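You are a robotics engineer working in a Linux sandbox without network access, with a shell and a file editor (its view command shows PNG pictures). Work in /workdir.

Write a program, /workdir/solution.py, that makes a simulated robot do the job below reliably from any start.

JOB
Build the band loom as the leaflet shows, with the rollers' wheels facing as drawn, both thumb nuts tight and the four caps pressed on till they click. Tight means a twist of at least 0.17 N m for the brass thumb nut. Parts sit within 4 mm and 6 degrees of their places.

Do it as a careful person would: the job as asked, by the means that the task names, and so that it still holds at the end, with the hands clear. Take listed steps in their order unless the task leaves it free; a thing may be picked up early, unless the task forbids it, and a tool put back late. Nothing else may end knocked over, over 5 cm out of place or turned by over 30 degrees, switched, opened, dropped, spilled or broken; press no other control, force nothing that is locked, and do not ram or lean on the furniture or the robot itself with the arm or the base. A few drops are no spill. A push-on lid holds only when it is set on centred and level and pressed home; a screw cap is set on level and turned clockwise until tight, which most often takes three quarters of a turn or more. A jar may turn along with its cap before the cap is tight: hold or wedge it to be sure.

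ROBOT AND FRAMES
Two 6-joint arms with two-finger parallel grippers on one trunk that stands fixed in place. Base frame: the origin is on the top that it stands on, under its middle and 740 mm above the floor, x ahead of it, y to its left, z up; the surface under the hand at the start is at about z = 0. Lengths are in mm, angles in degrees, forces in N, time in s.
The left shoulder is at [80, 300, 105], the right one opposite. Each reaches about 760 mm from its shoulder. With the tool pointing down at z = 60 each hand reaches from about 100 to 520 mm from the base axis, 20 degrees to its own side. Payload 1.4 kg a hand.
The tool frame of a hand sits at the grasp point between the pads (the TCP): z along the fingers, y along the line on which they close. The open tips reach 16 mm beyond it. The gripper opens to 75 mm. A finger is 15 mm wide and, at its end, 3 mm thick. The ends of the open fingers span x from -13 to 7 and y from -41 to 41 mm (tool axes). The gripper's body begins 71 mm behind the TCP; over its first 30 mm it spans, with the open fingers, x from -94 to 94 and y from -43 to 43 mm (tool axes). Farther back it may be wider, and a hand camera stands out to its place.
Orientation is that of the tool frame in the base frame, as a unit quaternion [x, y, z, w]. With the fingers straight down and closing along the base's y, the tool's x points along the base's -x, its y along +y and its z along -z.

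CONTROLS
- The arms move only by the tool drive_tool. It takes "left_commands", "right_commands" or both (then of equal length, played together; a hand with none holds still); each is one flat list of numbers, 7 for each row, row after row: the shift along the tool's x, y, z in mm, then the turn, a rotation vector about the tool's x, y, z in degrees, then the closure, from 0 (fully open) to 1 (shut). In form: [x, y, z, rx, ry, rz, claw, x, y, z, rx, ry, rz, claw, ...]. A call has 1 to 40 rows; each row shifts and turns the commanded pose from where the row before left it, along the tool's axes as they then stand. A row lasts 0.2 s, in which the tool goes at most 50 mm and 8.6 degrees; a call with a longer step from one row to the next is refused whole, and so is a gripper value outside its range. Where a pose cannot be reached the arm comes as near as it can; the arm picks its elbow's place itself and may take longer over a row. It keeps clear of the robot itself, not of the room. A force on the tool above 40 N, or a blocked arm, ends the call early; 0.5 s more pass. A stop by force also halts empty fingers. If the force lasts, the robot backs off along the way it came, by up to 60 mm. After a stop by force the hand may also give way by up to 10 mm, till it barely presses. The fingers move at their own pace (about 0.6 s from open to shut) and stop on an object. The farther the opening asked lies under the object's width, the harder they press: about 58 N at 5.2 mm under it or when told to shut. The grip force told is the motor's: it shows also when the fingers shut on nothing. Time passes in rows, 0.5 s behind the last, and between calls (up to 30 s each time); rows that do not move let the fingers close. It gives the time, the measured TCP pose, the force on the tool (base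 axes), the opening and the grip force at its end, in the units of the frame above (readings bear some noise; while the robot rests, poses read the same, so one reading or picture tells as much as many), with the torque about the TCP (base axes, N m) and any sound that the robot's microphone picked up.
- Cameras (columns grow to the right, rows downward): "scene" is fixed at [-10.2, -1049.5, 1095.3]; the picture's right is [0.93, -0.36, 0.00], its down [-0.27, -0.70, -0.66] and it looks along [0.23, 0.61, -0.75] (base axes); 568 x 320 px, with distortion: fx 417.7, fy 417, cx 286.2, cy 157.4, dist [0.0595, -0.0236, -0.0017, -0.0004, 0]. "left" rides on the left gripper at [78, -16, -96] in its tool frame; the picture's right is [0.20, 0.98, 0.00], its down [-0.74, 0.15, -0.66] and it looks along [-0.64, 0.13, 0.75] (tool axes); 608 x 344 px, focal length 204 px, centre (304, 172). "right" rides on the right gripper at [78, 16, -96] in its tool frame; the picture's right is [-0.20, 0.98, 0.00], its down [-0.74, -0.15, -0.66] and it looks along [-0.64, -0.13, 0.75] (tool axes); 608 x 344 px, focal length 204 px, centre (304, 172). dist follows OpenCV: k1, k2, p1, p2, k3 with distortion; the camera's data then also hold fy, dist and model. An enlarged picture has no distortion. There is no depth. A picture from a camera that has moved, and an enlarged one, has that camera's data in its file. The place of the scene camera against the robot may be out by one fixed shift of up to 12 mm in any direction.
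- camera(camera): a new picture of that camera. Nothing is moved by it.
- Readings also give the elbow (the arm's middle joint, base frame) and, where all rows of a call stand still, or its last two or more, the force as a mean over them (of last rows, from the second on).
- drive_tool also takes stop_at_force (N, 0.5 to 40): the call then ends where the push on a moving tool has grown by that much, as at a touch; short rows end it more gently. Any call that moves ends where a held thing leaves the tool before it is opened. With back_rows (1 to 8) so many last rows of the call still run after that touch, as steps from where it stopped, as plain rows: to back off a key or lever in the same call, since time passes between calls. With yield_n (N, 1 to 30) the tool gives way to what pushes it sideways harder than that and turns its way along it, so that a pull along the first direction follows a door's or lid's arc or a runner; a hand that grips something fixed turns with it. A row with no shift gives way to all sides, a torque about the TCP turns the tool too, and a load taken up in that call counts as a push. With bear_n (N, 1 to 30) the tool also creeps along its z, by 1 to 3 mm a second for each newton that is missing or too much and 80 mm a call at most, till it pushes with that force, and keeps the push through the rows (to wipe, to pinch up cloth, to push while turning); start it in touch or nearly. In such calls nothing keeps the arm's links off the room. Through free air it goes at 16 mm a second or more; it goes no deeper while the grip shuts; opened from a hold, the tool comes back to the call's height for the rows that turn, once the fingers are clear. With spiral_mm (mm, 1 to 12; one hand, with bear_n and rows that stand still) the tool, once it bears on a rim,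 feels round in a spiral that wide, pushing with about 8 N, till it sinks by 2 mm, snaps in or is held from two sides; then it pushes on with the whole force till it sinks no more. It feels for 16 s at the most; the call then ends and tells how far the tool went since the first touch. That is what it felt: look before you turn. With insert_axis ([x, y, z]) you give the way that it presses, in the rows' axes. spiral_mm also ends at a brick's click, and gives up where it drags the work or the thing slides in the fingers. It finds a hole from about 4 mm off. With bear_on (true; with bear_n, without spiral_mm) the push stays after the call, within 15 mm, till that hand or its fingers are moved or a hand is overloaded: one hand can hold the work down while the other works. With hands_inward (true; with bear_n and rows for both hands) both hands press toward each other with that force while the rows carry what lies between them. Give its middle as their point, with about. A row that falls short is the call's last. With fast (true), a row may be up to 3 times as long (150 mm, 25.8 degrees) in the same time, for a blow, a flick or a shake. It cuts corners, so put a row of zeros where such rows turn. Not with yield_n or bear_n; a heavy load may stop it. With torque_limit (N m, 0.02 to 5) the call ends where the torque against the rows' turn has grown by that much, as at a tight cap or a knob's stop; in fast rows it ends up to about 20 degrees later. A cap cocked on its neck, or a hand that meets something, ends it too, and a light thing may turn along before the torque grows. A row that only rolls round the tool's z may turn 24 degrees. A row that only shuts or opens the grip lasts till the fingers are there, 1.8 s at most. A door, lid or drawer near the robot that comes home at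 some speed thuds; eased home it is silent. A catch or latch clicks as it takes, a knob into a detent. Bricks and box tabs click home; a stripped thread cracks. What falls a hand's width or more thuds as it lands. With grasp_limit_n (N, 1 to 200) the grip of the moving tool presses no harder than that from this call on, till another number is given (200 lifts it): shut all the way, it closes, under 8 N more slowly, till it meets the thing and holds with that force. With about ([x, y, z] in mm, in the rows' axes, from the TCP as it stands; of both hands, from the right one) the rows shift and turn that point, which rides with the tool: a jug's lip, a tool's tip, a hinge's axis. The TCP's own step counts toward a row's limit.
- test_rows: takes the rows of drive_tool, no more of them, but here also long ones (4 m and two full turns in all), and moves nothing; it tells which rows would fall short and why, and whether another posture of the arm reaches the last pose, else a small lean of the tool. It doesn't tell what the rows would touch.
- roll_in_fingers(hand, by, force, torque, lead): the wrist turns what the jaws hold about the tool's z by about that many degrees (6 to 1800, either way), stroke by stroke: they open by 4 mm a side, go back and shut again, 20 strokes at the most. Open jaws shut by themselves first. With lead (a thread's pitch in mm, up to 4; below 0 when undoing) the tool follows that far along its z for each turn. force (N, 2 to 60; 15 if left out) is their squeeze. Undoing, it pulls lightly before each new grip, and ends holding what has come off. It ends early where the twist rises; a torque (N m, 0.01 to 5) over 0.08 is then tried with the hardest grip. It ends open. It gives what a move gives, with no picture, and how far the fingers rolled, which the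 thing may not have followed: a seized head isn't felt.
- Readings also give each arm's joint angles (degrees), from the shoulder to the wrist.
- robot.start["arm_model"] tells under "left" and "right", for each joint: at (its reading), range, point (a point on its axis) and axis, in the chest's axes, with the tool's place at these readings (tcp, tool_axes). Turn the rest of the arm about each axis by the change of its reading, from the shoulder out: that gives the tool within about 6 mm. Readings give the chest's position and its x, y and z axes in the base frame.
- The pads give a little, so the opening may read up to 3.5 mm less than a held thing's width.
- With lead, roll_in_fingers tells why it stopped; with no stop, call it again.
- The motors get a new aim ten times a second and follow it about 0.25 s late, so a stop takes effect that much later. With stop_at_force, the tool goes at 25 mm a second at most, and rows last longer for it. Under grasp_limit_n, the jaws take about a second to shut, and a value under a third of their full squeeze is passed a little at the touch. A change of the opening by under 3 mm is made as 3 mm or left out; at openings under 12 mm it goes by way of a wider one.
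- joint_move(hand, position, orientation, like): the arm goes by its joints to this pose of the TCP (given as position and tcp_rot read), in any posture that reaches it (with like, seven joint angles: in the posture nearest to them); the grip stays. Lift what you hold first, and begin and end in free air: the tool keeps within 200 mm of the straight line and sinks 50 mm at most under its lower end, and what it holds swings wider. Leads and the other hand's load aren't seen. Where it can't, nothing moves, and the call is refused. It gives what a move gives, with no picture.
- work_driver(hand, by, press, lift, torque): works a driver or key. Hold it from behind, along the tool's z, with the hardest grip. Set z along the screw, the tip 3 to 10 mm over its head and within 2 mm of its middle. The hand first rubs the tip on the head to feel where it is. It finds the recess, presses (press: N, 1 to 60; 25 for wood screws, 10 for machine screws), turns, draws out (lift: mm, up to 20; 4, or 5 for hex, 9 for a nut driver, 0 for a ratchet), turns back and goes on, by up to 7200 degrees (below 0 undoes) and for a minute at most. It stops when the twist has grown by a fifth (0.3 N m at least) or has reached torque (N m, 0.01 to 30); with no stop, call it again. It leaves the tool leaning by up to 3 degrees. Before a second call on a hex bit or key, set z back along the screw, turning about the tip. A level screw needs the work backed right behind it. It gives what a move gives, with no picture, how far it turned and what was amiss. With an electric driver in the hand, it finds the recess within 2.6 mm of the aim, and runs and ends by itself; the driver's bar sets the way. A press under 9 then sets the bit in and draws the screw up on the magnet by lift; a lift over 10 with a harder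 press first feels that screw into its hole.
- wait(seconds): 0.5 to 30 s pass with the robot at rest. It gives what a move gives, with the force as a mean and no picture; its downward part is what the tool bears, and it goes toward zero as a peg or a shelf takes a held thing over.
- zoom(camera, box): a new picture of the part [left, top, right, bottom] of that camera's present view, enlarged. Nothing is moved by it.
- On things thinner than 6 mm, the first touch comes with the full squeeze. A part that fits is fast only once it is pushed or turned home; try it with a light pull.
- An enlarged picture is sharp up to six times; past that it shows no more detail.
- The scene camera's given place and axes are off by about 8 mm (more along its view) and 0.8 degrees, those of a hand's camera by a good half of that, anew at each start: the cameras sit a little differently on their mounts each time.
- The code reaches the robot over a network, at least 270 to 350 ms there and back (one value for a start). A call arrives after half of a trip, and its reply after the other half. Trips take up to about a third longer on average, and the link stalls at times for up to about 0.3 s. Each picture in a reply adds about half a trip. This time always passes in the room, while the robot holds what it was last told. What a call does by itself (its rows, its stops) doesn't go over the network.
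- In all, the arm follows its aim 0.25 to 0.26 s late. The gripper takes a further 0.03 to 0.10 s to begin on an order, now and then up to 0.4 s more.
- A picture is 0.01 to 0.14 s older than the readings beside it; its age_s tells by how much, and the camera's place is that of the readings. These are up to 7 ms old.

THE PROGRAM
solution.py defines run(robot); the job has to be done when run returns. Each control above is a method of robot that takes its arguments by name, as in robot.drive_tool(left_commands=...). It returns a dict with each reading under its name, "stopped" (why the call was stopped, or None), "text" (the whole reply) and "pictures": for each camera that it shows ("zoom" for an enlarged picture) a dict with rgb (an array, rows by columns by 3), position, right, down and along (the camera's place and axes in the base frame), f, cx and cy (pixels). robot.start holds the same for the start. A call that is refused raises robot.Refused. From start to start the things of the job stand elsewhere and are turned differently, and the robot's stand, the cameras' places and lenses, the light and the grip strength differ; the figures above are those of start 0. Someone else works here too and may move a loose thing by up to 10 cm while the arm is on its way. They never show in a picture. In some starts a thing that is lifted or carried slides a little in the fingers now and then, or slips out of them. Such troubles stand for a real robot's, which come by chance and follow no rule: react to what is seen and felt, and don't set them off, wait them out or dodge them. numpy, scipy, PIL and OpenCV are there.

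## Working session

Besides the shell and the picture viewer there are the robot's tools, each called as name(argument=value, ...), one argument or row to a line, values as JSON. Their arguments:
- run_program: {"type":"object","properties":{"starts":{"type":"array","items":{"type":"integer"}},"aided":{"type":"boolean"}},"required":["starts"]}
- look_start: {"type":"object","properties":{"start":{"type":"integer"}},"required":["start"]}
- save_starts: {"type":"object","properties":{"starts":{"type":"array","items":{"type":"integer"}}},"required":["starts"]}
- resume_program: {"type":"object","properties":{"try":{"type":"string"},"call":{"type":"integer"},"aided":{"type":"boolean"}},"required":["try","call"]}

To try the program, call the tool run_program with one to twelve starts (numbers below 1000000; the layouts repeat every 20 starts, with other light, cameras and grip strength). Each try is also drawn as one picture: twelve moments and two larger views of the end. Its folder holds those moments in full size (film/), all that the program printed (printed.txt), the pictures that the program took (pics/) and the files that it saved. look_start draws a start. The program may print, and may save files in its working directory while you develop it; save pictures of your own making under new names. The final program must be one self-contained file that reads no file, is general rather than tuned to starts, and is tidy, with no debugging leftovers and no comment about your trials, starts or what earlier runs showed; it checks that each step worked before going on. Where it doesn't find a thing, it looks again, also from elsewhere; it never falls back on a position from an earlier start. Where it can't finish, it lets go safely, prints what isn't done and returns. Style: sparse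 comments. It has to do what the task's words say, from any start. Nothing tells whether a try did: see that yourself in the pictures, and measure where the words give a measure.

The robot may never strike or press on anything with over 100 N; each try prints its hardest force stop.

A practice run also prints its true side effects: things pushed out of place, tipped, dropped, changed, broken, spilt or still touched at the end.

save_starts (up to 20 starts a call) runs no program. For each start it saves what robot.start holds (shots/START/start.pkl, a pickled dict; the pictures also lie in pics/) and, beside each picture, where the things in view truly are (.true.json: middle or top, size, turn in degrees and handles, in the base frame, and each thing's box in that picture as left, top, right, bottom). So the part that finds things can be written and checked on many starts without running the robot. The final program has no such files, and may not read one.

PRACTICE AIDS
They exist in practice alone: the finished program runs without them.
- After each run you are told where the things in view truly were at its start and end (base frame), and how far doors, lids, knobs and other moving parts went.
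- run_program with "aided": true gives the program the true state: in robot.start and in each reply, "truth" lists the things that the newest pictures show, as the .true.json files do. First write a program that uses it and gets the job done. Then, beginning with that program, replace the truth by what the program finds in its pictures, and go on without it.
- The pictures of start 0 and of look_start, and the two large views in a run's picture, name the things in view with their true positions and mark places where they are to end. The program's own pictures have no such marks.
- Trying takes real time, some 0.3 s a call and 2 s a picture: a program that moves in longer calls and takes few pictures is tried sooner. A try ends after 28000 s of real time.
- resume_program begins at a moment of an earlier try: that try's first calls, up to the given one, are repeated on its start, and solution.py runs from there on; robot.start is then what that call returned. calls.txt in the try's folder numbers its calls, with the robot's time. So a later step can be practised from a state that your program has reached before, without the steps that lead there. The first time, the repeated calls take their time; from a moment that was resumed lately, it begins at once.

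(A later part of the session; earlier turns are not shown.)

```bash
cd /workdir && cat src/d_arm.py
```

```text
class Trouble(Exception):
    """A step did not work; the job looks again and tries anew."""


class Stopped(Trouble):
    """The robot ended a move early."""


class Refusal(Trouble):
    """The robot did not take a call."""


class BaseMoved(Trouble):
    """The loom's base is not where it was last seen."""


class View:
    """Pictures from one place of a hand's camera, the most enlarged first."""

    def __init__(self, hand, pictures):
        self.hand, self.pictures, self.q, self.way = hand, pictures, hand.q, hand.way
        self.gripper = gripper_shape(round(hand.opening))

    @property
    def camera(self):
        return self.hand.arm.tool(self.q, self.way) @ self.hand.mount

    def outline(self, picture, solids, T):
        """The pixels that these solids cover, at the pose T in the camera's frame."""
        mask = np.zeros(picture.size[::-1], np.uint8)
        for _, corners in solids:
            P = apply(T, corners)
            if (P[:, 2] > 5).sum() > 2:
                pixels = np.clip(picture.project(P[P[:, 2] > 5]), -1e4, 1e4)
                cv2.fillConvexPoly(mask, cv2.convexHull(np.rint(pixels * 8).astype(np.int32)), 1, shift=3)
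        return mask

    def blind(self, picture):
        """The pixels that the gripper covers, and the picture's rim."""
        mask = self.outline(picture, self.gripper.solids, inv(self.hand.mount))
        mask[:2] = mask[-2:] = mask[:, :2] = mask[:, -2:] = 1
        return cv2.dilate(mask, np.ones((1 + 2 * int(picture.f / 90),) * 2)) > 0

    def toned(self, picture, tone):
        """The pixels whose redness, blueness and brightness lie within these bounds."""
        rgb = cv2.GaussianBlur(picture.rgb, (0, 0), 0.7) / self.hand.white + 0.02
        values = np.log(np.dstack([rgb[..., ::2] / rgb[..., 1:2], rgb.max(2)]))
        return cv2.inRange(values, *np.transpose(tone).astype(float)) > 0

    def hidden(self, things=()):
        """A test for points in the camera's frame that the fingers or these things cover."""
        mount, camera = self.hand.mount, self.camera
        covers = [(self.gripper, mount, 1.5)] + [(shape, inv(T) @ camera, 1.5) for shape, T in things]
        return lambda P: np.any([shape.hides(T[:3, 3], apply(T, P), grow) for shape, T, grow in covers], axis=0)


class Hand:
    """One arm. It keeps track of the commanded joint angles and leads them by the joints' friction."""
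    FRICTION = np.array([0.22, 0.55, 0.55, 0.28, 0.44, 0.37])
    STIFFNESS = np.array([1400, 1400, 1400, 220, 250, 200])  # N mm for a degree

    def __init__(self, robot, name):
        start = robot.start
        self.robot, self.name, self.side = robot, name, 1 if name == "left" else -1
        self.chain = Chain(start["arm_model"][name], np.array(start["chest position"]))
        self.arm = Kinematics(self.chain)
        self.q, self.way = np.delete(start[name + "_joint angles"], 2), np.zeros(6)
        self.clicked = False
        self.read(start)
        self.cmd, self.synced, self.claw = self.q, False, 0.0
        self.load = self.hold = self.in_tool = None
        self.mount = self.told_mount = inv(self.chain.fk(self.q)) @ camera_pose(start["pictures"][name])
        self.white = np.ones(3)

    @property
    def tool(self):
        return self.arm.tool(self.q, self.way)

    def pass_through(self, q):
        self.way, self.q = np.clip(self.way + (q - self.q) / 0.15, -1, 1), q

    def read(self, reply):
        told = np.delete(reply[self.name + "_joint angles"], 2)
        q = self.chain.ik(pose(reply[self.name + "_position"], self.chain.fk(told)[:3, :3]))
        self.pass_through(told if q is None or abs(q - told).max() > 1 else q)
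        self.opening = reply[self.name + "_opening"]
        self.force, self.torque = (np.array(reply[self.name + k]) for k in ("_wrist_force", "_ft_torque"))

    def call(self, control, **arguments):
        """Calls the robot and listens for a cap's click."""
        try:
            reply = getattr(self.robot, control)(**arguments)
        except self.robot.Refused as refusal:
            raise Refusal(str(refusal)) from None
        self.clicked |= bool(re.search(r"heard:.*(snap|click)", reply["text"]))
        return reply

    def sync(self):
        """Sets the robot's command, which creeps away over many rows, to the one kept here."""
        T = self.chain.fk(self.cmd)
        with contextlib.suppress(Refusal):
            self.read(self.call("joint_move", hand=self.name, position=T[:3, 3].tolist(), like=np.insert(self.cmd, 2, 0).tolist(),
                                orientation=Rotation.from_matrix(T[:3, :3]).as_quat().tolist()))
            self.synced = True

    def steps(self, commands):
        """The robot's rows for these commanded joint angles."""
        poses, claw = [self.chain.fk(q) for q in (self.cmd, *commands)], float(np.clip(self.claw, 0, 1))
        return {self.name + "_commands": [v for A, B in zip(poses, poses[1:]) for v in (*untwist(inv(A) @ B).round(4).tolist(), claw)]}

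    def folded(self, q):
        """Whether the hand comes so near its own shoulder that it may meet the arm."""
        return q[2] > 126 + 0.6 * max(0, 65 - q[3])

    def reaches(self, path):
        """Asks the robot, where there is doubt, whether the arm stays clear of itself along this path."""
        count = max(2, 30 // len(path))
        rows = [q + np.array((0, -1.5, 1.2, 0, 0, 0)) * min(1, norm(q - self.q) / 15)
                for a, b in zip(path, path[1:]) for q in np.linspace(a, b, count + 1)[1:]]
        if not any(self.folded(q) for q in (path[0], *rows)):
            return True
        text = self.call("test_rows", **self.steps([*np.linspace(self.cmd, path[0], 9)[1:], *rows]))["text"]
        short = re.search(r"fall short: row ([\d, ]+)", text)
        return not short or max(map(int, re.findall(r"\d+", short[1]))) <= 8 + (norm(path[0] - self.q) < 1)

    def send(self, commands, **options):
        """Plays commanded joint angles, one set a row."""
        for first in range(0, len(commands), 40):
            batch, lag = commands[first:first + 40], self.q
            reply = self.call("drive_tool", **self.steps(batch), **options)
            for q in batch[:-1] if not reply["stopped"] else ():
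                lag = np.clip(lag, q - self.FRICTION, q + self.FRICTION)
                self.pass_through(lag)
            self.read(reply)
            self.cmd = batch[-1]
            if reply["stopped"] or "out of reach" in reply["text"]:
                self.cmd, self.synced = self.q, "now the measured one" in reply["text"]
                raise Stopped(reply["stopped"] or "out of reach")

    def rows(self, path, step, turn=7.0):
        """Joint angles along a path, no more than step mm and turn degrees apart."""
        rows = []
        for a, b in zip(path, path[1:]):
            poses = [self.chain.fk(a + (b - a) * t) for t in np.linspace(0, 1, 5)]
            far, angle = 4 * np.max([gap(A, B) for A, B in zip(poses, poses[1:])], axis=0)
            count = int(np.ceil(max(far / step, angle / turn, abs(b - a).max() / (1.3 * turn), 0.01)))
            rows += [a + (b - a) * (k + 1) / count for k in range(count)]
        return rows

    def led(self, rows):
        """The commands that make the joints follow these rows in spite of their friction."""
        commands, last, lead = [], self.q, np.clip(self.cmd - self.q, -self.FRICTION, self.FRICTION)
        for q in rows:
            moving = abs(q - last) > 0.04
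            lead, last = np.where(moving, np.sign(q - last) * self.FRICTION, lead), np.where(moving, q, last)
            commands.append(last + lead)
        return commands

    def bearing(self, q):
        """How far the command must lie beyond each joint for a push of one newton straight down."""
        return -np.degrees(self.chain.fk(q)[2, :3] @ self.chain.jacobian(q)[:3]) / self.STIFFNESS

    def follow(self, path, step=36.0, opening=None, turn=6.0, push=0, **options):
        if not self.synced:
            self.sync()
        commands = [q + push * self.bearing(q) if push else q for q in self.led(self.rows([self.q, *path], step, turn))]
        if opening is not None:
            self.claw = 1 - opening / 75
        self.send(self.rows([self.cmd, commands[0]], 46, 8.3) + commands[1:], **options)

    def leaning(self, T):
        """T, leant outward about the TCP as far as the stop of the wrist and the arm's length ask."""
        across = np.cross(T[:3, 3] - self.chain.foot, Z)
        for _ in range(8):
            q = self.arm.angles(T)
            lean = 3 if q is None or q[2] < 26 else 0.6 * (q[3] - 86)
            if lean < 0.18:
                break
            T = pose(T[:3, 3], rot(across / norm(across), lean) @ T[:3, :3])
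        return T

    def angles(self, T):
        T = self.leaning(T)
        q = self.arm.angles(T, self.way)
        if self.chain.margin(q) < -3:
            raise Trouble("out of reach")
        return self.arm.angles(T, np.clip(self.way + (q - self.q) / 0.15, -1, 1))

    def line(self, T, step=12.0, **options):
        """Moves the true tool straight to T."""
        start = self.tool
        count = int(np.ceil(max(gap(start, T)[0] / min(step, 20), gap(start, T)[1] / 5, 0.01)))
        self.follow([self.angles(blend(start, T, (k + 1) / count)) for k in range(count)], step * 1.3, **options)

    def lead_to(self, goal):
        """How far the commands must lie beyond these angles to bring the resting joints there."""
        error, lag = goal - self.q, self.cmd - self.q
        seen = np.clip(abs(lag), 0.6 * self.FRICTION, 2.2 * self.FRICTION)
        lead = np.sign(error) * np.where(lag * error > 0, seen, np.minimum(seen, self.FRICTION))
        return np.where(abs(error) > 0.025, lead, 0.8 * lag - error)

    def settle(self, T, mm=0.6, degrees=0.4, tries=4):
        """Corrects the free tool till it rests at T."""
        for _ in range(tries):
            far, angle = gap(self.tool, T)
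            if far < mm and angle < degrees:
                return True
            goal = self.angles(T)
            wrist = np.r_[0, 0, 0, (abs(goal - self.q) < degrees / 3)[3:]].astype(bool)
            goal = np.where(wrist, self.q, goal)
            J = self.chain.jacobian(goal)[:3, :3]
            goal[:3] += np.linalg.solve(J, (inv(self.arm.tool(goal, self.way)) @ T)[:3, 3] * wrist.any())
            q = goal + self.lead_to(goal)
            self.send(self.rows([self.cmd, q], 12) + [q])
        return gap(self.tool, T)[0] < mm

    def relax(self):
        """Takes the push off whatever the tool bears on."""
        if self.synced:
            self.send(self.rows([self.cmd, self.q], 6) + [self.q])
        else:
            self.sync()

    def set_opening(self, opening):
        self.claw = 1 - opening / 75
        self.send([self.cmd])

    def holds(self, width):
        return -4 < self.opening - width < 2.5

    def slide(self):
        """How far the held part could slide down and still be held."""
        top = apply(self.tool @ self.in_tool, self.load.kind.shape.corners())[:, 2].max()
        return np.clip(top - self.tool[2, 3] + 4, 0, 40) * (self.load.kind in (POST, COMB, PACK))

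    def frame(self, points):
        """The box of the camera's picture round these points, if that is worth enlarging."""
        P = apply(inv(self.tool @ self.mount), points)
        pixels = P[:, :2] / np.maximum(P[:, 2:], 10) * FOCAL + PICTURE / 2
        low, high = np.clip(pixels.min(0), 0, PICTURE), np.clip(pixels.max(0), 0, PICTURE)
        size = PICTURE * np.clip(((high - low + 16) / PICTURE).max(), 0.2, 1)
        corner = np.clip((low + high - size) / 2, 0, PICTURE - size)
        return [int(v) for v in (*corner, *(corner + size))] if size[0] < 0.8 * PICTURE[0] else None

    def look(self, points=None):
        """Takes the whole picture and an enlarged one round these points; anew if the hand moved in between."""
        box = None if points is None else self.frame(points)
        for _ in range(3):
            data = [self.call("zoom", camera=self.name, box=box)["pictures"]["zoom"]] if box else []
            data.append(self.call("camera", camera=self.name)["pictures"][self.name])
            if gap(camera_pose(data[0]), camera_pose(data[-1]))[0] < 0.5:
                break
        q = self.chain.ik(camera_pose(data[-1]) @ inv(self.told_mount))
        if q is not None and abs(q - self.q).max() < 5:
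            self.pass_through(q)
        return View(self, [Picture(d) for d in data])

    def fit_mount(self):
        """Finds how the camera truly sits, from the outline of the open fingers."""
        view = self.look(apply(self.tool, block((6,), (-55, 55), (15, -40))))
        spread = adjoint(self.told_mount) @ np.diag([2.5, 2.7, 5, 0.3, 0.3, 0.3])
        fit = Fit(view.pictures, finger_edges(self.opening), inv(self.told_mount), spread)
        if fit.score > 0.6:
            self.mount = inv(fit.pose)
        return fit.score > 0.6


class Obstacles:
    """Convex solids in the world, and the clearance that an arm has from them."""

    def __init__(self, things):
        planes, boxes = [], []
        for shape, T in things:
            for faces, corners in shape.solids:
                normal, corners = faces[:, :3] @ T[:3, :3].T, apply(T, corners)
                planes.append(np.c_[normal, faces[:, 3] - normal @ T[:3, 3]])
                boxes.append((corners.min(0), corners.max(0)))
        self.planes, self.boxes = planes, np.array(boxes)

    def distance(self, points, limit=25.0, table=True):
        least = min(limit, points[:, 2].min()) if table else limit
        near = (self.boxes[:, 0] < points.max(0) + limit) & (self.boxes[:, 1] > points.min(0) - limit)
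        for k in np.flatnonzero(near.all(1)):
            outside = np.maximum(self.boxes[k, 0] - points, points - self.boxes[k, 1]).max(1)
            close = outside < least
            if close.any():
                faces = (points[close] @ self.planes[k][:, :3].T + self.planes[k][:, 3]).max(1)
                least = min(least, np.maximum(faces, outside[close]).min())
        return least

    def cover(self, camera, points):
        """The share of these points that the solids hide from a camera at this pose."""
        ends = np.r_[points, [camera[:3, 3]]]
        near = (self.boxes[:, 0] < ends.max(0)) & (self.boxes[:, 1] > ends.min(0))
        return blocked([self.planes[k] for k in np.flatnonzero(near.all(1))], camera[:3, 3], points).mean()

    def clearance(self, hand, q, points):
        """points ride with the tool; the forearm and wrist are added as a row of balls."""
        joints, T = hand.chain.frames(q + hand.arm.zero)
        joints = apply(hand.arm.foot, joints)
        balls = np.r_[np.linspace(joints[2], joints[3], 5), joints[4:5]]
        return min(self.distance(apply(hand.arm.foot @ T @ hand.arm.seat, points)), self.distance(balls, 70) - 45)

    def along(self, hand, path, points, wanted, give_up):
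        """By how much a path falls short of the wanted clearance, which narrows toward tight ends."""
        rows = [path[0]] + hand.rows(path, 14, 4)
        ends = [self.clearance(hand, q, points) - 1.5 for q in (path[0], path[-1])]
        worst = 0.0
        for k in sorted(range(len(rows)), key=lambda k: k % 4):
            need = min(wanted, ends[0] + 2 * k, ends[1] + 2 * (len(rows) - 1 - k))
            room = self.clearance(hand, rows[k], points)
            worst = max(worst, need - room if room > min(3, *ends) else wanted)
            if worst >= give_up:
                break
        return worst

    def route(self, hand, start, goal, points, wanted=16.0):
        """A joint path that lifts the hand, and swerves, as far as needed."""
        best = (np.inf, None)
        for path in itertools.islice(detours(hand, start, goal), 400):
            short = self.along(hand, path, points, wanted, min(best[0], wanted))
            if short < min(best[0], wanted) and not hand.reaches(path):
                continue
            if short <= 0:
                return path
            best = min(best, (short, path), key=lambda v: v[0])
        if best[0] > wanted - 6:
            raise Trouble("no free way")
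        return best[1]


def detours(hand, start, goal):
    """Joint paths from start to goal, the plainest first."""
    random, back = np.random.default_rng(0), np.eye(6)[1]
    for a, b in sorted(itertools.product((0, 6, 13, 22, 34), repeat=2), key=lambda ab: sum(ab) + 0.1 * max(ab)):
        yield [start] + [start - a * back] * (a > 0) + [goal - b * back] * (b > 0) + [goal]
    lifted = [[hand.arm.angles(hand.leaning(shifted(hand.arm.tool(q), h * Z))) for h in (10, 40, 80)] for q in (start, goal)]
    while True:
        a, b = (poses[random.integers(3)] for poses in lifted)
        a, b = (end if hand.chain.margin(q) < 1 else q for q, end in ((a, start), (b, goal)))
        via = a + (b - a) * random.beta(0.6, 0.6, 6) + random.normal((0, -8, 0, -8, 0, 0), (8, 12, 12, 15, 8, 20))
        if hand.chain.margin(via) > 3:
            yield [start, a, via, b, goal]
```

```bash
cd /workdir && cat src/b_vision.py src/c_parts.py
```

```text
class Shape:
    """Edges to look for in pictures, and convex solids that hide things or must be avoided."""

    def __init__(self, step=3.0, rounding=0.0, least=1):
        self.step, self.rounding, self.least = step, rounding, least
        self.edges, self.rods, self.solids = np.zeros((0, 5, 3)), [], []

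    def line(self, a, b, face1, face2, bright=(0, 0, 0), trim=1.0):
        a, b = np.asarray(a, float), np.asarray(b, float)
        length, inward = norm(b - a), np.add(face1, face2) * self.rounding * (1 - max(np.dot(face1, face2), 0))
        count = max(self.least if length > 7 else 1, round((length - 2 * trim) / self.step))
        for t in trim + (np.arange(count) + 0.5) / count * (length - 2 * trim):
            row = [a + (b - a) * t / length - inward, (b - a) / length, face1, face2, bright]
            self.edges = np.concatenate([self.edges, [row]])
        return self

    def solid(self, points):
        hull = ConvexHull(points)
        self.solids.append((np.unique(hull.equations.round(5), axis=0), hull.points[hull.vertices]))
        return self

    def prism(self, outline, low, high, frame=np.eye(3), convex=True):
        """An anticlockwise outline in the frame's xy plane, drawn out along its z."""
        ends = [np.c_[outline, np.full(len(outline), h)] @ frame.T for h in (low, high)]
        axis = frame[:, 2]
        sides = np.cross(np.roll(ends[0], -1, axis=0) - ends[0], axis)
        sides /= norm(sides)[:, None]
        for i, side in enumerate(sides):
            for ring, face in zip(ends, (-axis, axis)):
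                self.line(ring[i], ring[(i + 1) % len(ring)], side, face)
            if side @ sides[i - 1] < 0.8:
                self.line(ends[0][i], ends[1][i], side, sides[i - 1])
        return self.solid(np.concatenate(ends)) if convex else self

    def box(self, x, y, low, high, at=(0, 0)):
        return self.prism(rectangle(x, y) + at, low, high)

    def opening(self, outline, height, frame=np.eye(3)):
        """The rim of a hole in the face at this height; the face is brighter than the hole."""
        ring, up = np.c_[outline, np.full(len(outline), height)] @ frame.T, frame[:, 2]
        for a, b in zip(ring, np.roll(ring, -1, axis=0)):
            self.line(a, b, up, up, np.cross(b - a, up), trim=min(1.0, norm(b - a) / 4))
        return self

    def rod(self, radius, low, high, frame=np.eye(3), at=(0, 0), rims=(True, True), bevel=0.0):
        count = int(np.clip(2 * np.pi * radius / self.step, 12, 40))
        axis, centre = frame[:, 2], frame @ (*at, 0)
        out = np.c_[circle(1, count), np.zeros(count)] @ frame.T
        for h, sign, rim in zip((low, high), (-1, 1), rims):
            for r in out if rim else ():
                point = centre + r * (radius - bevel) + axis * (h - sign * bevel)
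                self.edges = np.concatenate([self.edges, [[point, np.cross(axis, r), r, sign * axis, 0 * r]]])
        self.rods.append((centre + axis * (low + 1.5), centre + axis * (high - 1.5), radius))
        ring = np.c_[circle(radius - bevel, 12), np.zeros(12)] @ frame.T + centre
        return self.solid(np.concatenate([ring + axis * (low + bevel), ring + axis * (high - bevel)]))

    def add(self, shape, T):
        edges = shape.edges @ T[:3, :3].T
        edges[:, 0] += T[:3, 3]
        self.edges = np.concatenate([self.edges, edges])
        self.rods += [(apply(T, a), apply(T, b), radius) for a, b, radius in shape.rods]
        for _, corners in shape.solids:
            self.solid(apply(T, corners))
        return self

    def seen_from(self, eye):
        """Points, directions and bright sides of the edges that face the eye."""
        point, along, face1, face2, bright = self.edges.transpose(1, 0, 2)
        ray = (eye - point) / norm(eye - point)[:, None]
        c1, c2 = (ray * face1).sum(1), (ray * face2).sum(1)
        keep = (np.maximum(c1, c2) > 0.05) & ((np.minimum(c1, c2) < 0.02) | (np.minimum(c1, c2) > 0.15))
        found = [np.stack([point, along, bright], 1)[keep]]
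        for a, b, radius in self.rods:
            axis = (b - a) / norm(b - a)
            out = eye - a - axis * (axis @ (eye - a))
            c = radius / max(norm(out), radius)
            for sign in (-1, 1):
                r = (c * out + sign * np.sqrt(1 - c * c) * np.cross(axis, out)) / norm(out) * radius
                found.append([[p + r, axis, 0 * r] for p in np.linspace(a, b, 1 + int(norm(b - a) / self.step))])
        found = np.concatenate(found)
        return found[~self.hides(eye, found[:, 0], -0.15 - self.rounding)]

    def hides(self, eye, points, grow=0.0):
        return blocked([planes for planes, _ in self.solids], eye, points, grow)

    def corners(self):
        return np.concatenate([corners for _, corners in self.solids])


def blocked(solids, eye, points, grow=0.0):
    """Which points are hidden from the eye by these convex solids, each given by its planes."""
    hidden = np.zeros(len(points), bool)
    for planes in solids:
        start = points @ planes[:, :3].T + planes[:, 3] - grow
        rate = (eye - points) @ planes[:, :3].T
        t = -start / np.where(abs(rate) < 1e-9, 1e-9, rate)
        enter, leave = np.where(rate < 0, t, 0).max(1), np.where(rate >= 0, t, 1).min(1)
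        hidden |= np.maximum(enter, 0) < np.minimum(leave, 1)
    return hidden


def rectangle(x, y):
    return np.array([(-x, -y), (x, -y), (x, y), (-x, y)]) / 2


def circle(radius, count):
    a = np.arange(count) * 2 * np.pi / count
    return radius * np.c_[np.cos(a), np.sin(a)]


PICTURE, FOCAL = np.array([608, 344]), 204.0


def camera_pose(data):
    axes = np.array([data["right"], data["down"], data["along"]], float).T
    return pose(data["position"], Rotation.from_matrix(axes).as_matrix())


class Picture:
    def __init__(self, data):
        self.rgb = np.asarray(data["rgb"], np.float32)
        self.f, self.centre = data["f"], np.array([data["cx"], data["cy"]]) - 0.5
        self.size = np.array(self.rgb.shape[1::-1])

    def project(self, points):
        return points[..., :2] / np.maximum(points[..., 2:], 1) * self.f + self.centre

    def rays(self, pixels):
        return np.c_[(np.atleast_2d(pixels) - self.centre) / self.f, np.ones(len(np.atleast_2d(pixels)))]

    def inside(self, pixels, border=3):
        return ((pixels > border) & (pixels < self.size - 1 - border)).all(-1)

    def sample(self, pixels, image=None):
        p = pixels.astype(np.float32)
        return cv2.remap(self.rgb if image is None else image, p[..., 0], p[..., 1], cv2.INTER_LINEAR,
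                         borderMode=cv2.BORDER_REPLICATE)

    def edge_peaks(self, pixels, normal, polarity, reach):
        """Strength and sub-pixel place of the colour steps along each normal."""
        s = np.arange(-reach - 4, reach + 5)
        line = pixels[:, None] + s[None, :, None] * normal[:, None]
        along = normal[:, None, ::-1] * (1, -1)
        profile = sum(self.sample(line + k * along) for k in (-2, -1, 0, 1, 2)) / 5
        slope = gaussian_filter1d(profile, 0.9, axis=1, order=1)
        light = slope.mean(2)
        size = np.sqrt(light ** 2 + 2 * ((slope - light[..., None]) ** 2).sum(2))
        level = gaussian_filter1d(profile.mean(2), 2.5, axis=1) + 40
        before, here, after = size[:, 3:-5], size[:, 4:-4], size[:, 5:-3]
        peak = (here > before) & (here >= after) & (light[:, 4:-4] * polarity[:, None] >= 0)
        contrast = here / level[:, 4:-4]
        strength = peak * np.clip((contrast - 0.008) / (contrast + 0.02), 0, 1)
        return strength, s[4:-4] + peak * (after - before) / (2 * np.maximum(2 * here - before - after, 1e-6))

    @functools.lru_cache(4)
    def edge_maps(self, slack):
        """For eight directions, how near each pixel lies to an edge across that direction."""
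        image = cv2.GaussianBlur(self.rgb, (0, 0), 0.8)
        level = cv2.GaussianBlur(image.mean(2), (0, 0), 2.5) + 40
        gx, gy = (cv2.Sobel(image, cv2.CV_32F, *d, scale=1 / 8) for d in ((1, 0), (0, 1)))
        sizes, maps = [], []
        directions = circle(1, 16)[:8].astype("f")
        for c, s in directions:
            slope = c * gx + s * gy
            light = slope.mean(2, keepdims=True)
            sizes.append(np.sqrt(light[..., 0] ** 2 + 2 * ((slope - light) ** 2).sum(2)) / level)
        for k, (c, s) in enumerate(directions):
            beside = [cv2.warpAffine(sizes[k], np.array([[1, 0, d * c], [0, 1, d * s]]), self.size) for d in (1, -1)]
            ridge = (sizes[k] >= np.maximum(*beside)) & (sizes[k] > 2.2 * sizes[k - 4])
            strength = (ridge * np.clip((sizes[k] - 0.01) / (sizes[k] + 0.015), 0, 1)).astype("f")
            near = cv2.dilate(strength, cv2.getStructuringElement(cv2.MORPH_ELLIPSE, (2 * slack + 1,) * 2))
            near = cv2.GaussianBlur(near, (0, 0), 0.6 * slack)
            maps.append(near - 0.6 * cv2.blur(near, (12 * slack + 1,) * 2))
        return np.array(maps)

    def sweep(self, camera, shape, rest, places, yaws, slack, hidden):
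        """Scores a shape that rests so, at these places and turns; gives (score, place, yaw)."""
        maps, back, found = self.edge_maps(slack), inv(camera), []
        tiles = np.unique(places[:, :2] // 90, axis=0, return_inverse=True)[1].ravel()
        for tile in range(tiles.max() + 1):
            here = places[tiles == tile]
            middle, scores = here.mean(0), []
            for yaw in yaws:
                T = back @ flat(*middle, yaw) @ rest
                edges = shape.seen_from(inv(T)[:3, 3])
                edges = edges[::1 + len(edges) // 110]
                P = apply(T, edges[:, 0])
                tangent = self.project(P + 0.1 * edges[:, 1] @ T[:3, :3].T) - self.project(P)
                turn = np.rint(np.arctan2(tangent[:, 1], tangent[:, 0]) * 8 / np.pi + 4).astype(int) % 8
                weight = norm(tangent) / norm(tangent).sum()
                u, v = np.rint(self.project(P + ((here - middle) @ camera[:3, :3])[:, None])).astype(int).T
                u, v = np.clip(u, 0, self.size[0] - 1), np.clip(v, 0, self.size[1] - 1)
                scores.append(weight @ np.where(hidden[v, u], 0.08, maps[turn[:, None], v, u]))
            found += zip(np.max(scores, 0), here, np.asarray(yaws)[np.argmax(scores, 0)])
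        return found


def peaks(found, apart, count):
    """The best of (score, place, ...) that lie apart from each other."""
    best = []
    for item in sorted(found, key=lambda item: -item[0]):
        if all(norm(item[1] - other[1]) > apart for other in best):
            best.append(item)
            if len(best) == count:
                break
    return best


def grid(x, y, step, z=0.0):
    return block(np.arange(x[0], x[1] + 0.1, step), np.arange(y[0], y[1] + 0.1, step), (z,))


class Fit:
    """Pose of a shape in the camera's frame, fitted to the edges in pictures from one place.

    spread maps unit noise to twists in the shape's frame and says how far off the guess may be.
    hidden tells which points in the camera's frame other things cover."""

    def __init__(self, pictures, shape, guess, spread, hidden=None, keep=None):
        self.pictures, self.shape, self.hidden, self.keep = pictures, shape, hidden, keep
        self.guess, self.spread, self.pose = guess, spread, guess
        self.x, self.score, self.quality, self.count = np.zeros(spread.shape[1]), 0.0, 0.0, 0
        self.cov = spread @ spread.T
        random = np.random.default_rng(0)
        for width in (1.0, 0.25):
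            if not self.search(width, random):
                return
        for sigma in (1.5, 1.0, 0.7):
            if not self.polish(sigma):
                return

    def move(self, x):
        self.x, self.pose = x, self.guess @ twist(self.spread @ x)

    def samples(self, pictures):
        point, along, bright = self.shape.seen_from(inv(self.pose)[:3, 3]).transpose(1, 0, 2)
        P, R = apply(self.pose, point), self.pose[:3, :3]
        free = P[:, 2] > 20
        if self.hidden:
            free &= ~self.hidden(P)
        if self.keep:
            free &= self.keep(point)
        for picture in pictures:
            pixels = picture.project(P)
            tangent = picture.project(P + 0.1 * along @ R.T) - pixels
            use = free & picture.inside(pixels) & (norm(tangent) > 0.02 * picture.f / np.maximum(P[:, 2], 1))
            if use.sum() < 2:
                continue
            free = free & ~use
            p, pixels = P[use], pixels[use]
            normal = tangent[use, ::-1] * (-1, 1) / norm(tangent[use])[:, None]
            push = np.c_[normal, -(normal * p[:, :2]).sum(1) / p[:, 2]] * (picture.f / p[:, 2:]) @ R
            J = np.c_[push, np.radians(np.cross(point[use], push))]
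            yield picture, pixels, normal, np.sign((push * bright[use]).sum(1)), J

    def search(self, width, random):
        """Annealed particle search over the edge responses, widest picture first."""
        found = list(self.samples(self.pictures[::-1] if width == 1 else self.pictures))
        if sum(len(f[1]) for f in found) < 8:
            return False
        J = np.concatenate([f[4] for f in found]) @ self.spread
        reach = int(np.clip(3 * width * np.percentile(norm(J), 80), 5, 70))
        strength = np.concatenate([f[0].edge_peaks(*f[1:4], reach)[0] for f in found])
        some = random.permutation(len(J))[:220]
        J, strength = J[some], strength[some]
        s = np.arange(2 * reach + 1)
        cloud = random.normal(size=(2500, len(self.x))) * width
        cloud[0] = 0
        shape = np.linalg.cholesky(np.linalg.inv(J.T @ J / len(J) + np.eye(len(self.x)) * (reach / width / 8) ** 2))
        for sigma in np.geomspace(max(reach / 8, 1.3), 1.2, 5):
            field = (strength[:, None, :] * np.exp(-0.5 * ((s[:, None] - s) / sigma) ** 2).astype("f")).max(2)
            field = np.pad(field, ((0, 0), (1, 1)))
            place = np.clip(np.rint(cloud @ J.T).astype(int) + reach + 1, 0, 2 * reach + 2)
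            score = field[np.arange(len(J)), place].mean(1) - 0.004 * ((cloud + self.x) ** 2).sum(1)
            best = cloud[np.argsort(-score)[:40]]
            noise = random.normal(size=(1200, len(self.x))) @ shape.T * sigma * 0.6
            cloud = np.concatenate([best, np.repeat(best, 30, axis=0) + noise])
        self.move(self.x + best[0])
        return True

    def polish(self, sigma):
        found = list(self.samples(self.pictures))
        if sum(len(f[1]) for f in found) < 8:
            self.score = 0.0
            return False
        peaks = [f[0].edge_peaks(*f[1:4], 5) for f in found]
        strength, place = (np.concatenate(v) for v in zip(*peaks))
        J = np.concatenate([f[4] for f in found]) @ self.spread
        noise = np.concatenate([np.hypot(1.2, 0.5 * norm(f[4][:, :3])) for f in found])
        rows, step = np.arange(len(J)), np.zeros(len(self.x))
        for _ in range(5):
            off = place - (J @ step)[:, None]
            weight = strength * np.exp(-0.5 * (off / (sigma * noise[:, None] / 1.2)) ** 2)
            k = weight.argmax(1)
            w = weight[rows, k] / noise ** 2
            H = (J.T * w) @ J + np.eye(len(step))
            step = np.linalg.solve(H, (J.T * w) @ place[rows, k] - self.x)
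        self.move(self.x + step)
        self.cov = self.spread @ np.linalg.inv(H) @ self.spread.T
        self.count, self.quality = len(J), weight.max(1).mean()
        self.score = float(((strength > 0.15) & (abs(off) < 0.9 * noise[:, None])).any(1).mean())
        return True
ALONG_X, ALONG_Y = np.array([Y, Z, X]).T, np.array([X, Z, -Y]).T
DECK, BLOCK, STUD_TIP = 24.0, 64.0, 85.5
POST_SLOTS = [(x, y) for x in (-135, 135) for y in (46, -46)]
STUDS = [(-66, 34), (-66, -34)]
CARD_SLOT, COMB_SLOT = (8, 0), (74, 0)
TRAY_FLOOR = 8.0
RACK_POSTS = [(x, y) for y in (-104, -39) for x in (41, -41)]


def block(x, y, z):
    return np.array(list(itertools.product(x, y, z)), float)


def base_shape():
    shape = Shape(4.0, 0.1).box(344.3, 132.2, 0, DECK).box(22, 100, DECK, BLOCK, (-66, 0))
    for at in POST_SLOTS:
        shape.opening(rectangle(50.7, 12.7) + at, DECK)
    for at in STUDS:
        shape.rod(2.9, BLOCK, STUD_TIP, at=at, rims=(False, True), bevel=0.6)
    return shape.opening(rectangle(59, 12.8) + CARD_SLOT, DECK).opening(rectangle(8.6, 90.6) + COMB_SLOT, DECK)


def tray_shape(width):
    x, y = width / 2, 145
    shape = Shape(6.0).prism(rectangle(2 * x, 2 * y), 0, 14, convex=False).opening(rectangle(2 * x - 8, 2 * y - 8), 14)
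    shape.solid(block((4 - x, x - 4), (4 - y, y - 4), (0, TRAY_FLOOR)))
    for s in (1, -1):
        shape.solid(block((s * x - 4 * s, s * x), (-y, y), (0, 14))).solid(block((-x, x), (s * y - 4 * s, s * y), (0, 14)))
    return shape


def rails_shape():
    shape = Shape()
    for x, y, dx, dy in ((0, -104, 71, 12), (0, -39, 71, 12), (-35, 61, 36, 12), (49, 71, 10, 50)):
        shape.solid(block((x - dx, x + dx), (y - dy, y + dy), (0, 20)))
    return shape


def cradles_shape():
    shape = Shape()
    for x, y in itertools.product((-36, 36), (-97, -5)):
        shape.solid(block((x - 12, x + 12), (y - 5, y + 5), (0, 31)))
    return shape


def mast_shape():
    """The robot's own trunk; only its foot has edges to look for."""
    shape = Shape(4.0).rod(50, 0, 42)
    for radius, high in ((54, 58), (38, 125), (24, 900)):
        shape.solid([(x, y, z) for x, y in circle(radius, 12) for z in (43, high)])
    return shape


def post_shape():
    half = np.array([(25, -46), (25, 6), (18, 45.5), (7.5, 45.5), (5.5, 43.5), (5.5, 9), (2.9, 6)])
    shape = Shape(2.5, 0.2).prism(np.r_[half, half[::-1] * (-1, 1)], -6, 6, ALONG_Y, convex=False)
    for s in (1, -1):
        shape.solid([(s * x, y, z) for x, z in [*half[:6], (5.5, -46)] for y in (-6, 6)])
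    return shape.solid(block((-6.5, 6.5), (-6, 6), (-46, 6)))


def roller_shape(wound):
    """The origin is the middle of the drum; the wheel is on the -y side."""
    shape = Shape(2.5).rod(17.7, 53.5, 67, ALONG_Y, bevel=1.2).rod(13, -39.5, 39.5, ALONG_Y, bevel=1.0)
    shape.rod(5, 39.5, 53.5, ALONG_Y, rims=(False, False)).rod(5, -57, -39.5, ALONG_Y, rims=(True, False), bevel=0.4)
    return shape.rod(15.9, -31.7, 31.7, ALONG_Y) if wound else shape


def cap_shape():
    outline = [(11, -10), (11, 10), (-11, 10), (-11, -10), (-6.3, -10), (-6.3, -1), (6.3, -1), (6.3, -10)]
    shape = Shape(1.5, 0.3).prism(np.array(outline), -16, 16, ALONG_X, convex=False)
    for y, z in (((6.3, 11), (-10, 10)), ((-11, -6.3), (-10, 10)), ((-11, 11), (-1, 10))):
        shape.solid(block((-16, 16), y, z))
    return shape


def nut_shape():
    shape = Shape(2.0).rod(12.65, -1.65, 6.5, bevel=0.4).rod(6.5, -6.5, -1.65, rims=(True, False))
    return shape.opening(circle(3.5, 12), 6.5)


def bar_shape():
    shape = Shape(2.5, 0.2).box(22, 100, -6, 6)
    for y, frame in itertools.product((-34, 34), (np.eye(3), DOWN)):
        shape.opening(circle(3.75, 12) + (0, y), 6, frame)
    return shape


def comb_shape():
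    return Shape(2.5, 0.1).box(8, 90, -39, 39)


def pack_shape():
    corner = np.array([(29, 24.5), (27.7, 27.7), (24.5, 29)])
    return Shape(2.5, 0.1).prism(np.concatenate([corner @ rot(Z, -90 * k)[:2, :2] for k in range(4)]), -6, 6, ALONG_Y)


def finger_edges(opening):
    shape = Shape(2.0)
    outer = np.array([(5.3, 3.35, 12), (5.7, 7.4, -12), (5.7, 23.3, -50.2)]) + Y * opening / 2
    inner = np.array([(-6.8, -0.4, 13.4), (-56.5, 2.6, -41.4)]) + Y * opening / 2
    for side in (1, -1):
        for line, out in ((outer[:2], side), (outer[1:], side), (inner, -side)):
            shape.line(*line * (1, side, 1), (0.6, 0, -0.8), (0.6, 0, -0.8), out * Y)
    return shape


# Sections through a finger: z, the least x and the thickness.
FINGER = np.array([(15, -6, 3), (-12, -30, 7.5), (-52, -66, 25), (-71, -84, 25)])


@functools.lru_cache(200)
def gripper_shape(opening):
    shape = Shape().solid(block((-94, 8), (-43, 43), (-101, -68)))
    for s, k in itertools.product((1, -1), range(3)):
        shape.solid([(x, s * (opening / 2 + y), z) for z, back, thick in FINGER[k:k + 2] for x in (back, 6.5)
                     for y in (0, thick)])
    return shape


@functools.lru_cache(200)
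def gripper_points(opening):
    points = [block(np.linspace(-94, 10, 6), np.linspace(-45, 45, 5), (-71,)), block((-94, -44, 10), (-45, 0, 45), (-101,)),
              block((-94, -44, -6), (-38, 38), (-130, -160, -190)), block((72, 100), (-30, -10, 10, 30), (-92, -118)),
              block((15, 35, 55), (-14, 14), (-105,))]
    for z in (15, 8, 0, -10, -20, -31, -42, -54):
        back, thick = (np.interp(-z, -FINGER[:, 0], FINGER[:, k]) for k in (1, 2))
        ys = np.outer((1, -1), (opening / 2, opening / 2 + thick)).ravel()
        points.append(block(np.linspace(back, 7, 2 + int(-back / 9)), ys, (z,)))
    return np.concatenate(points)
```

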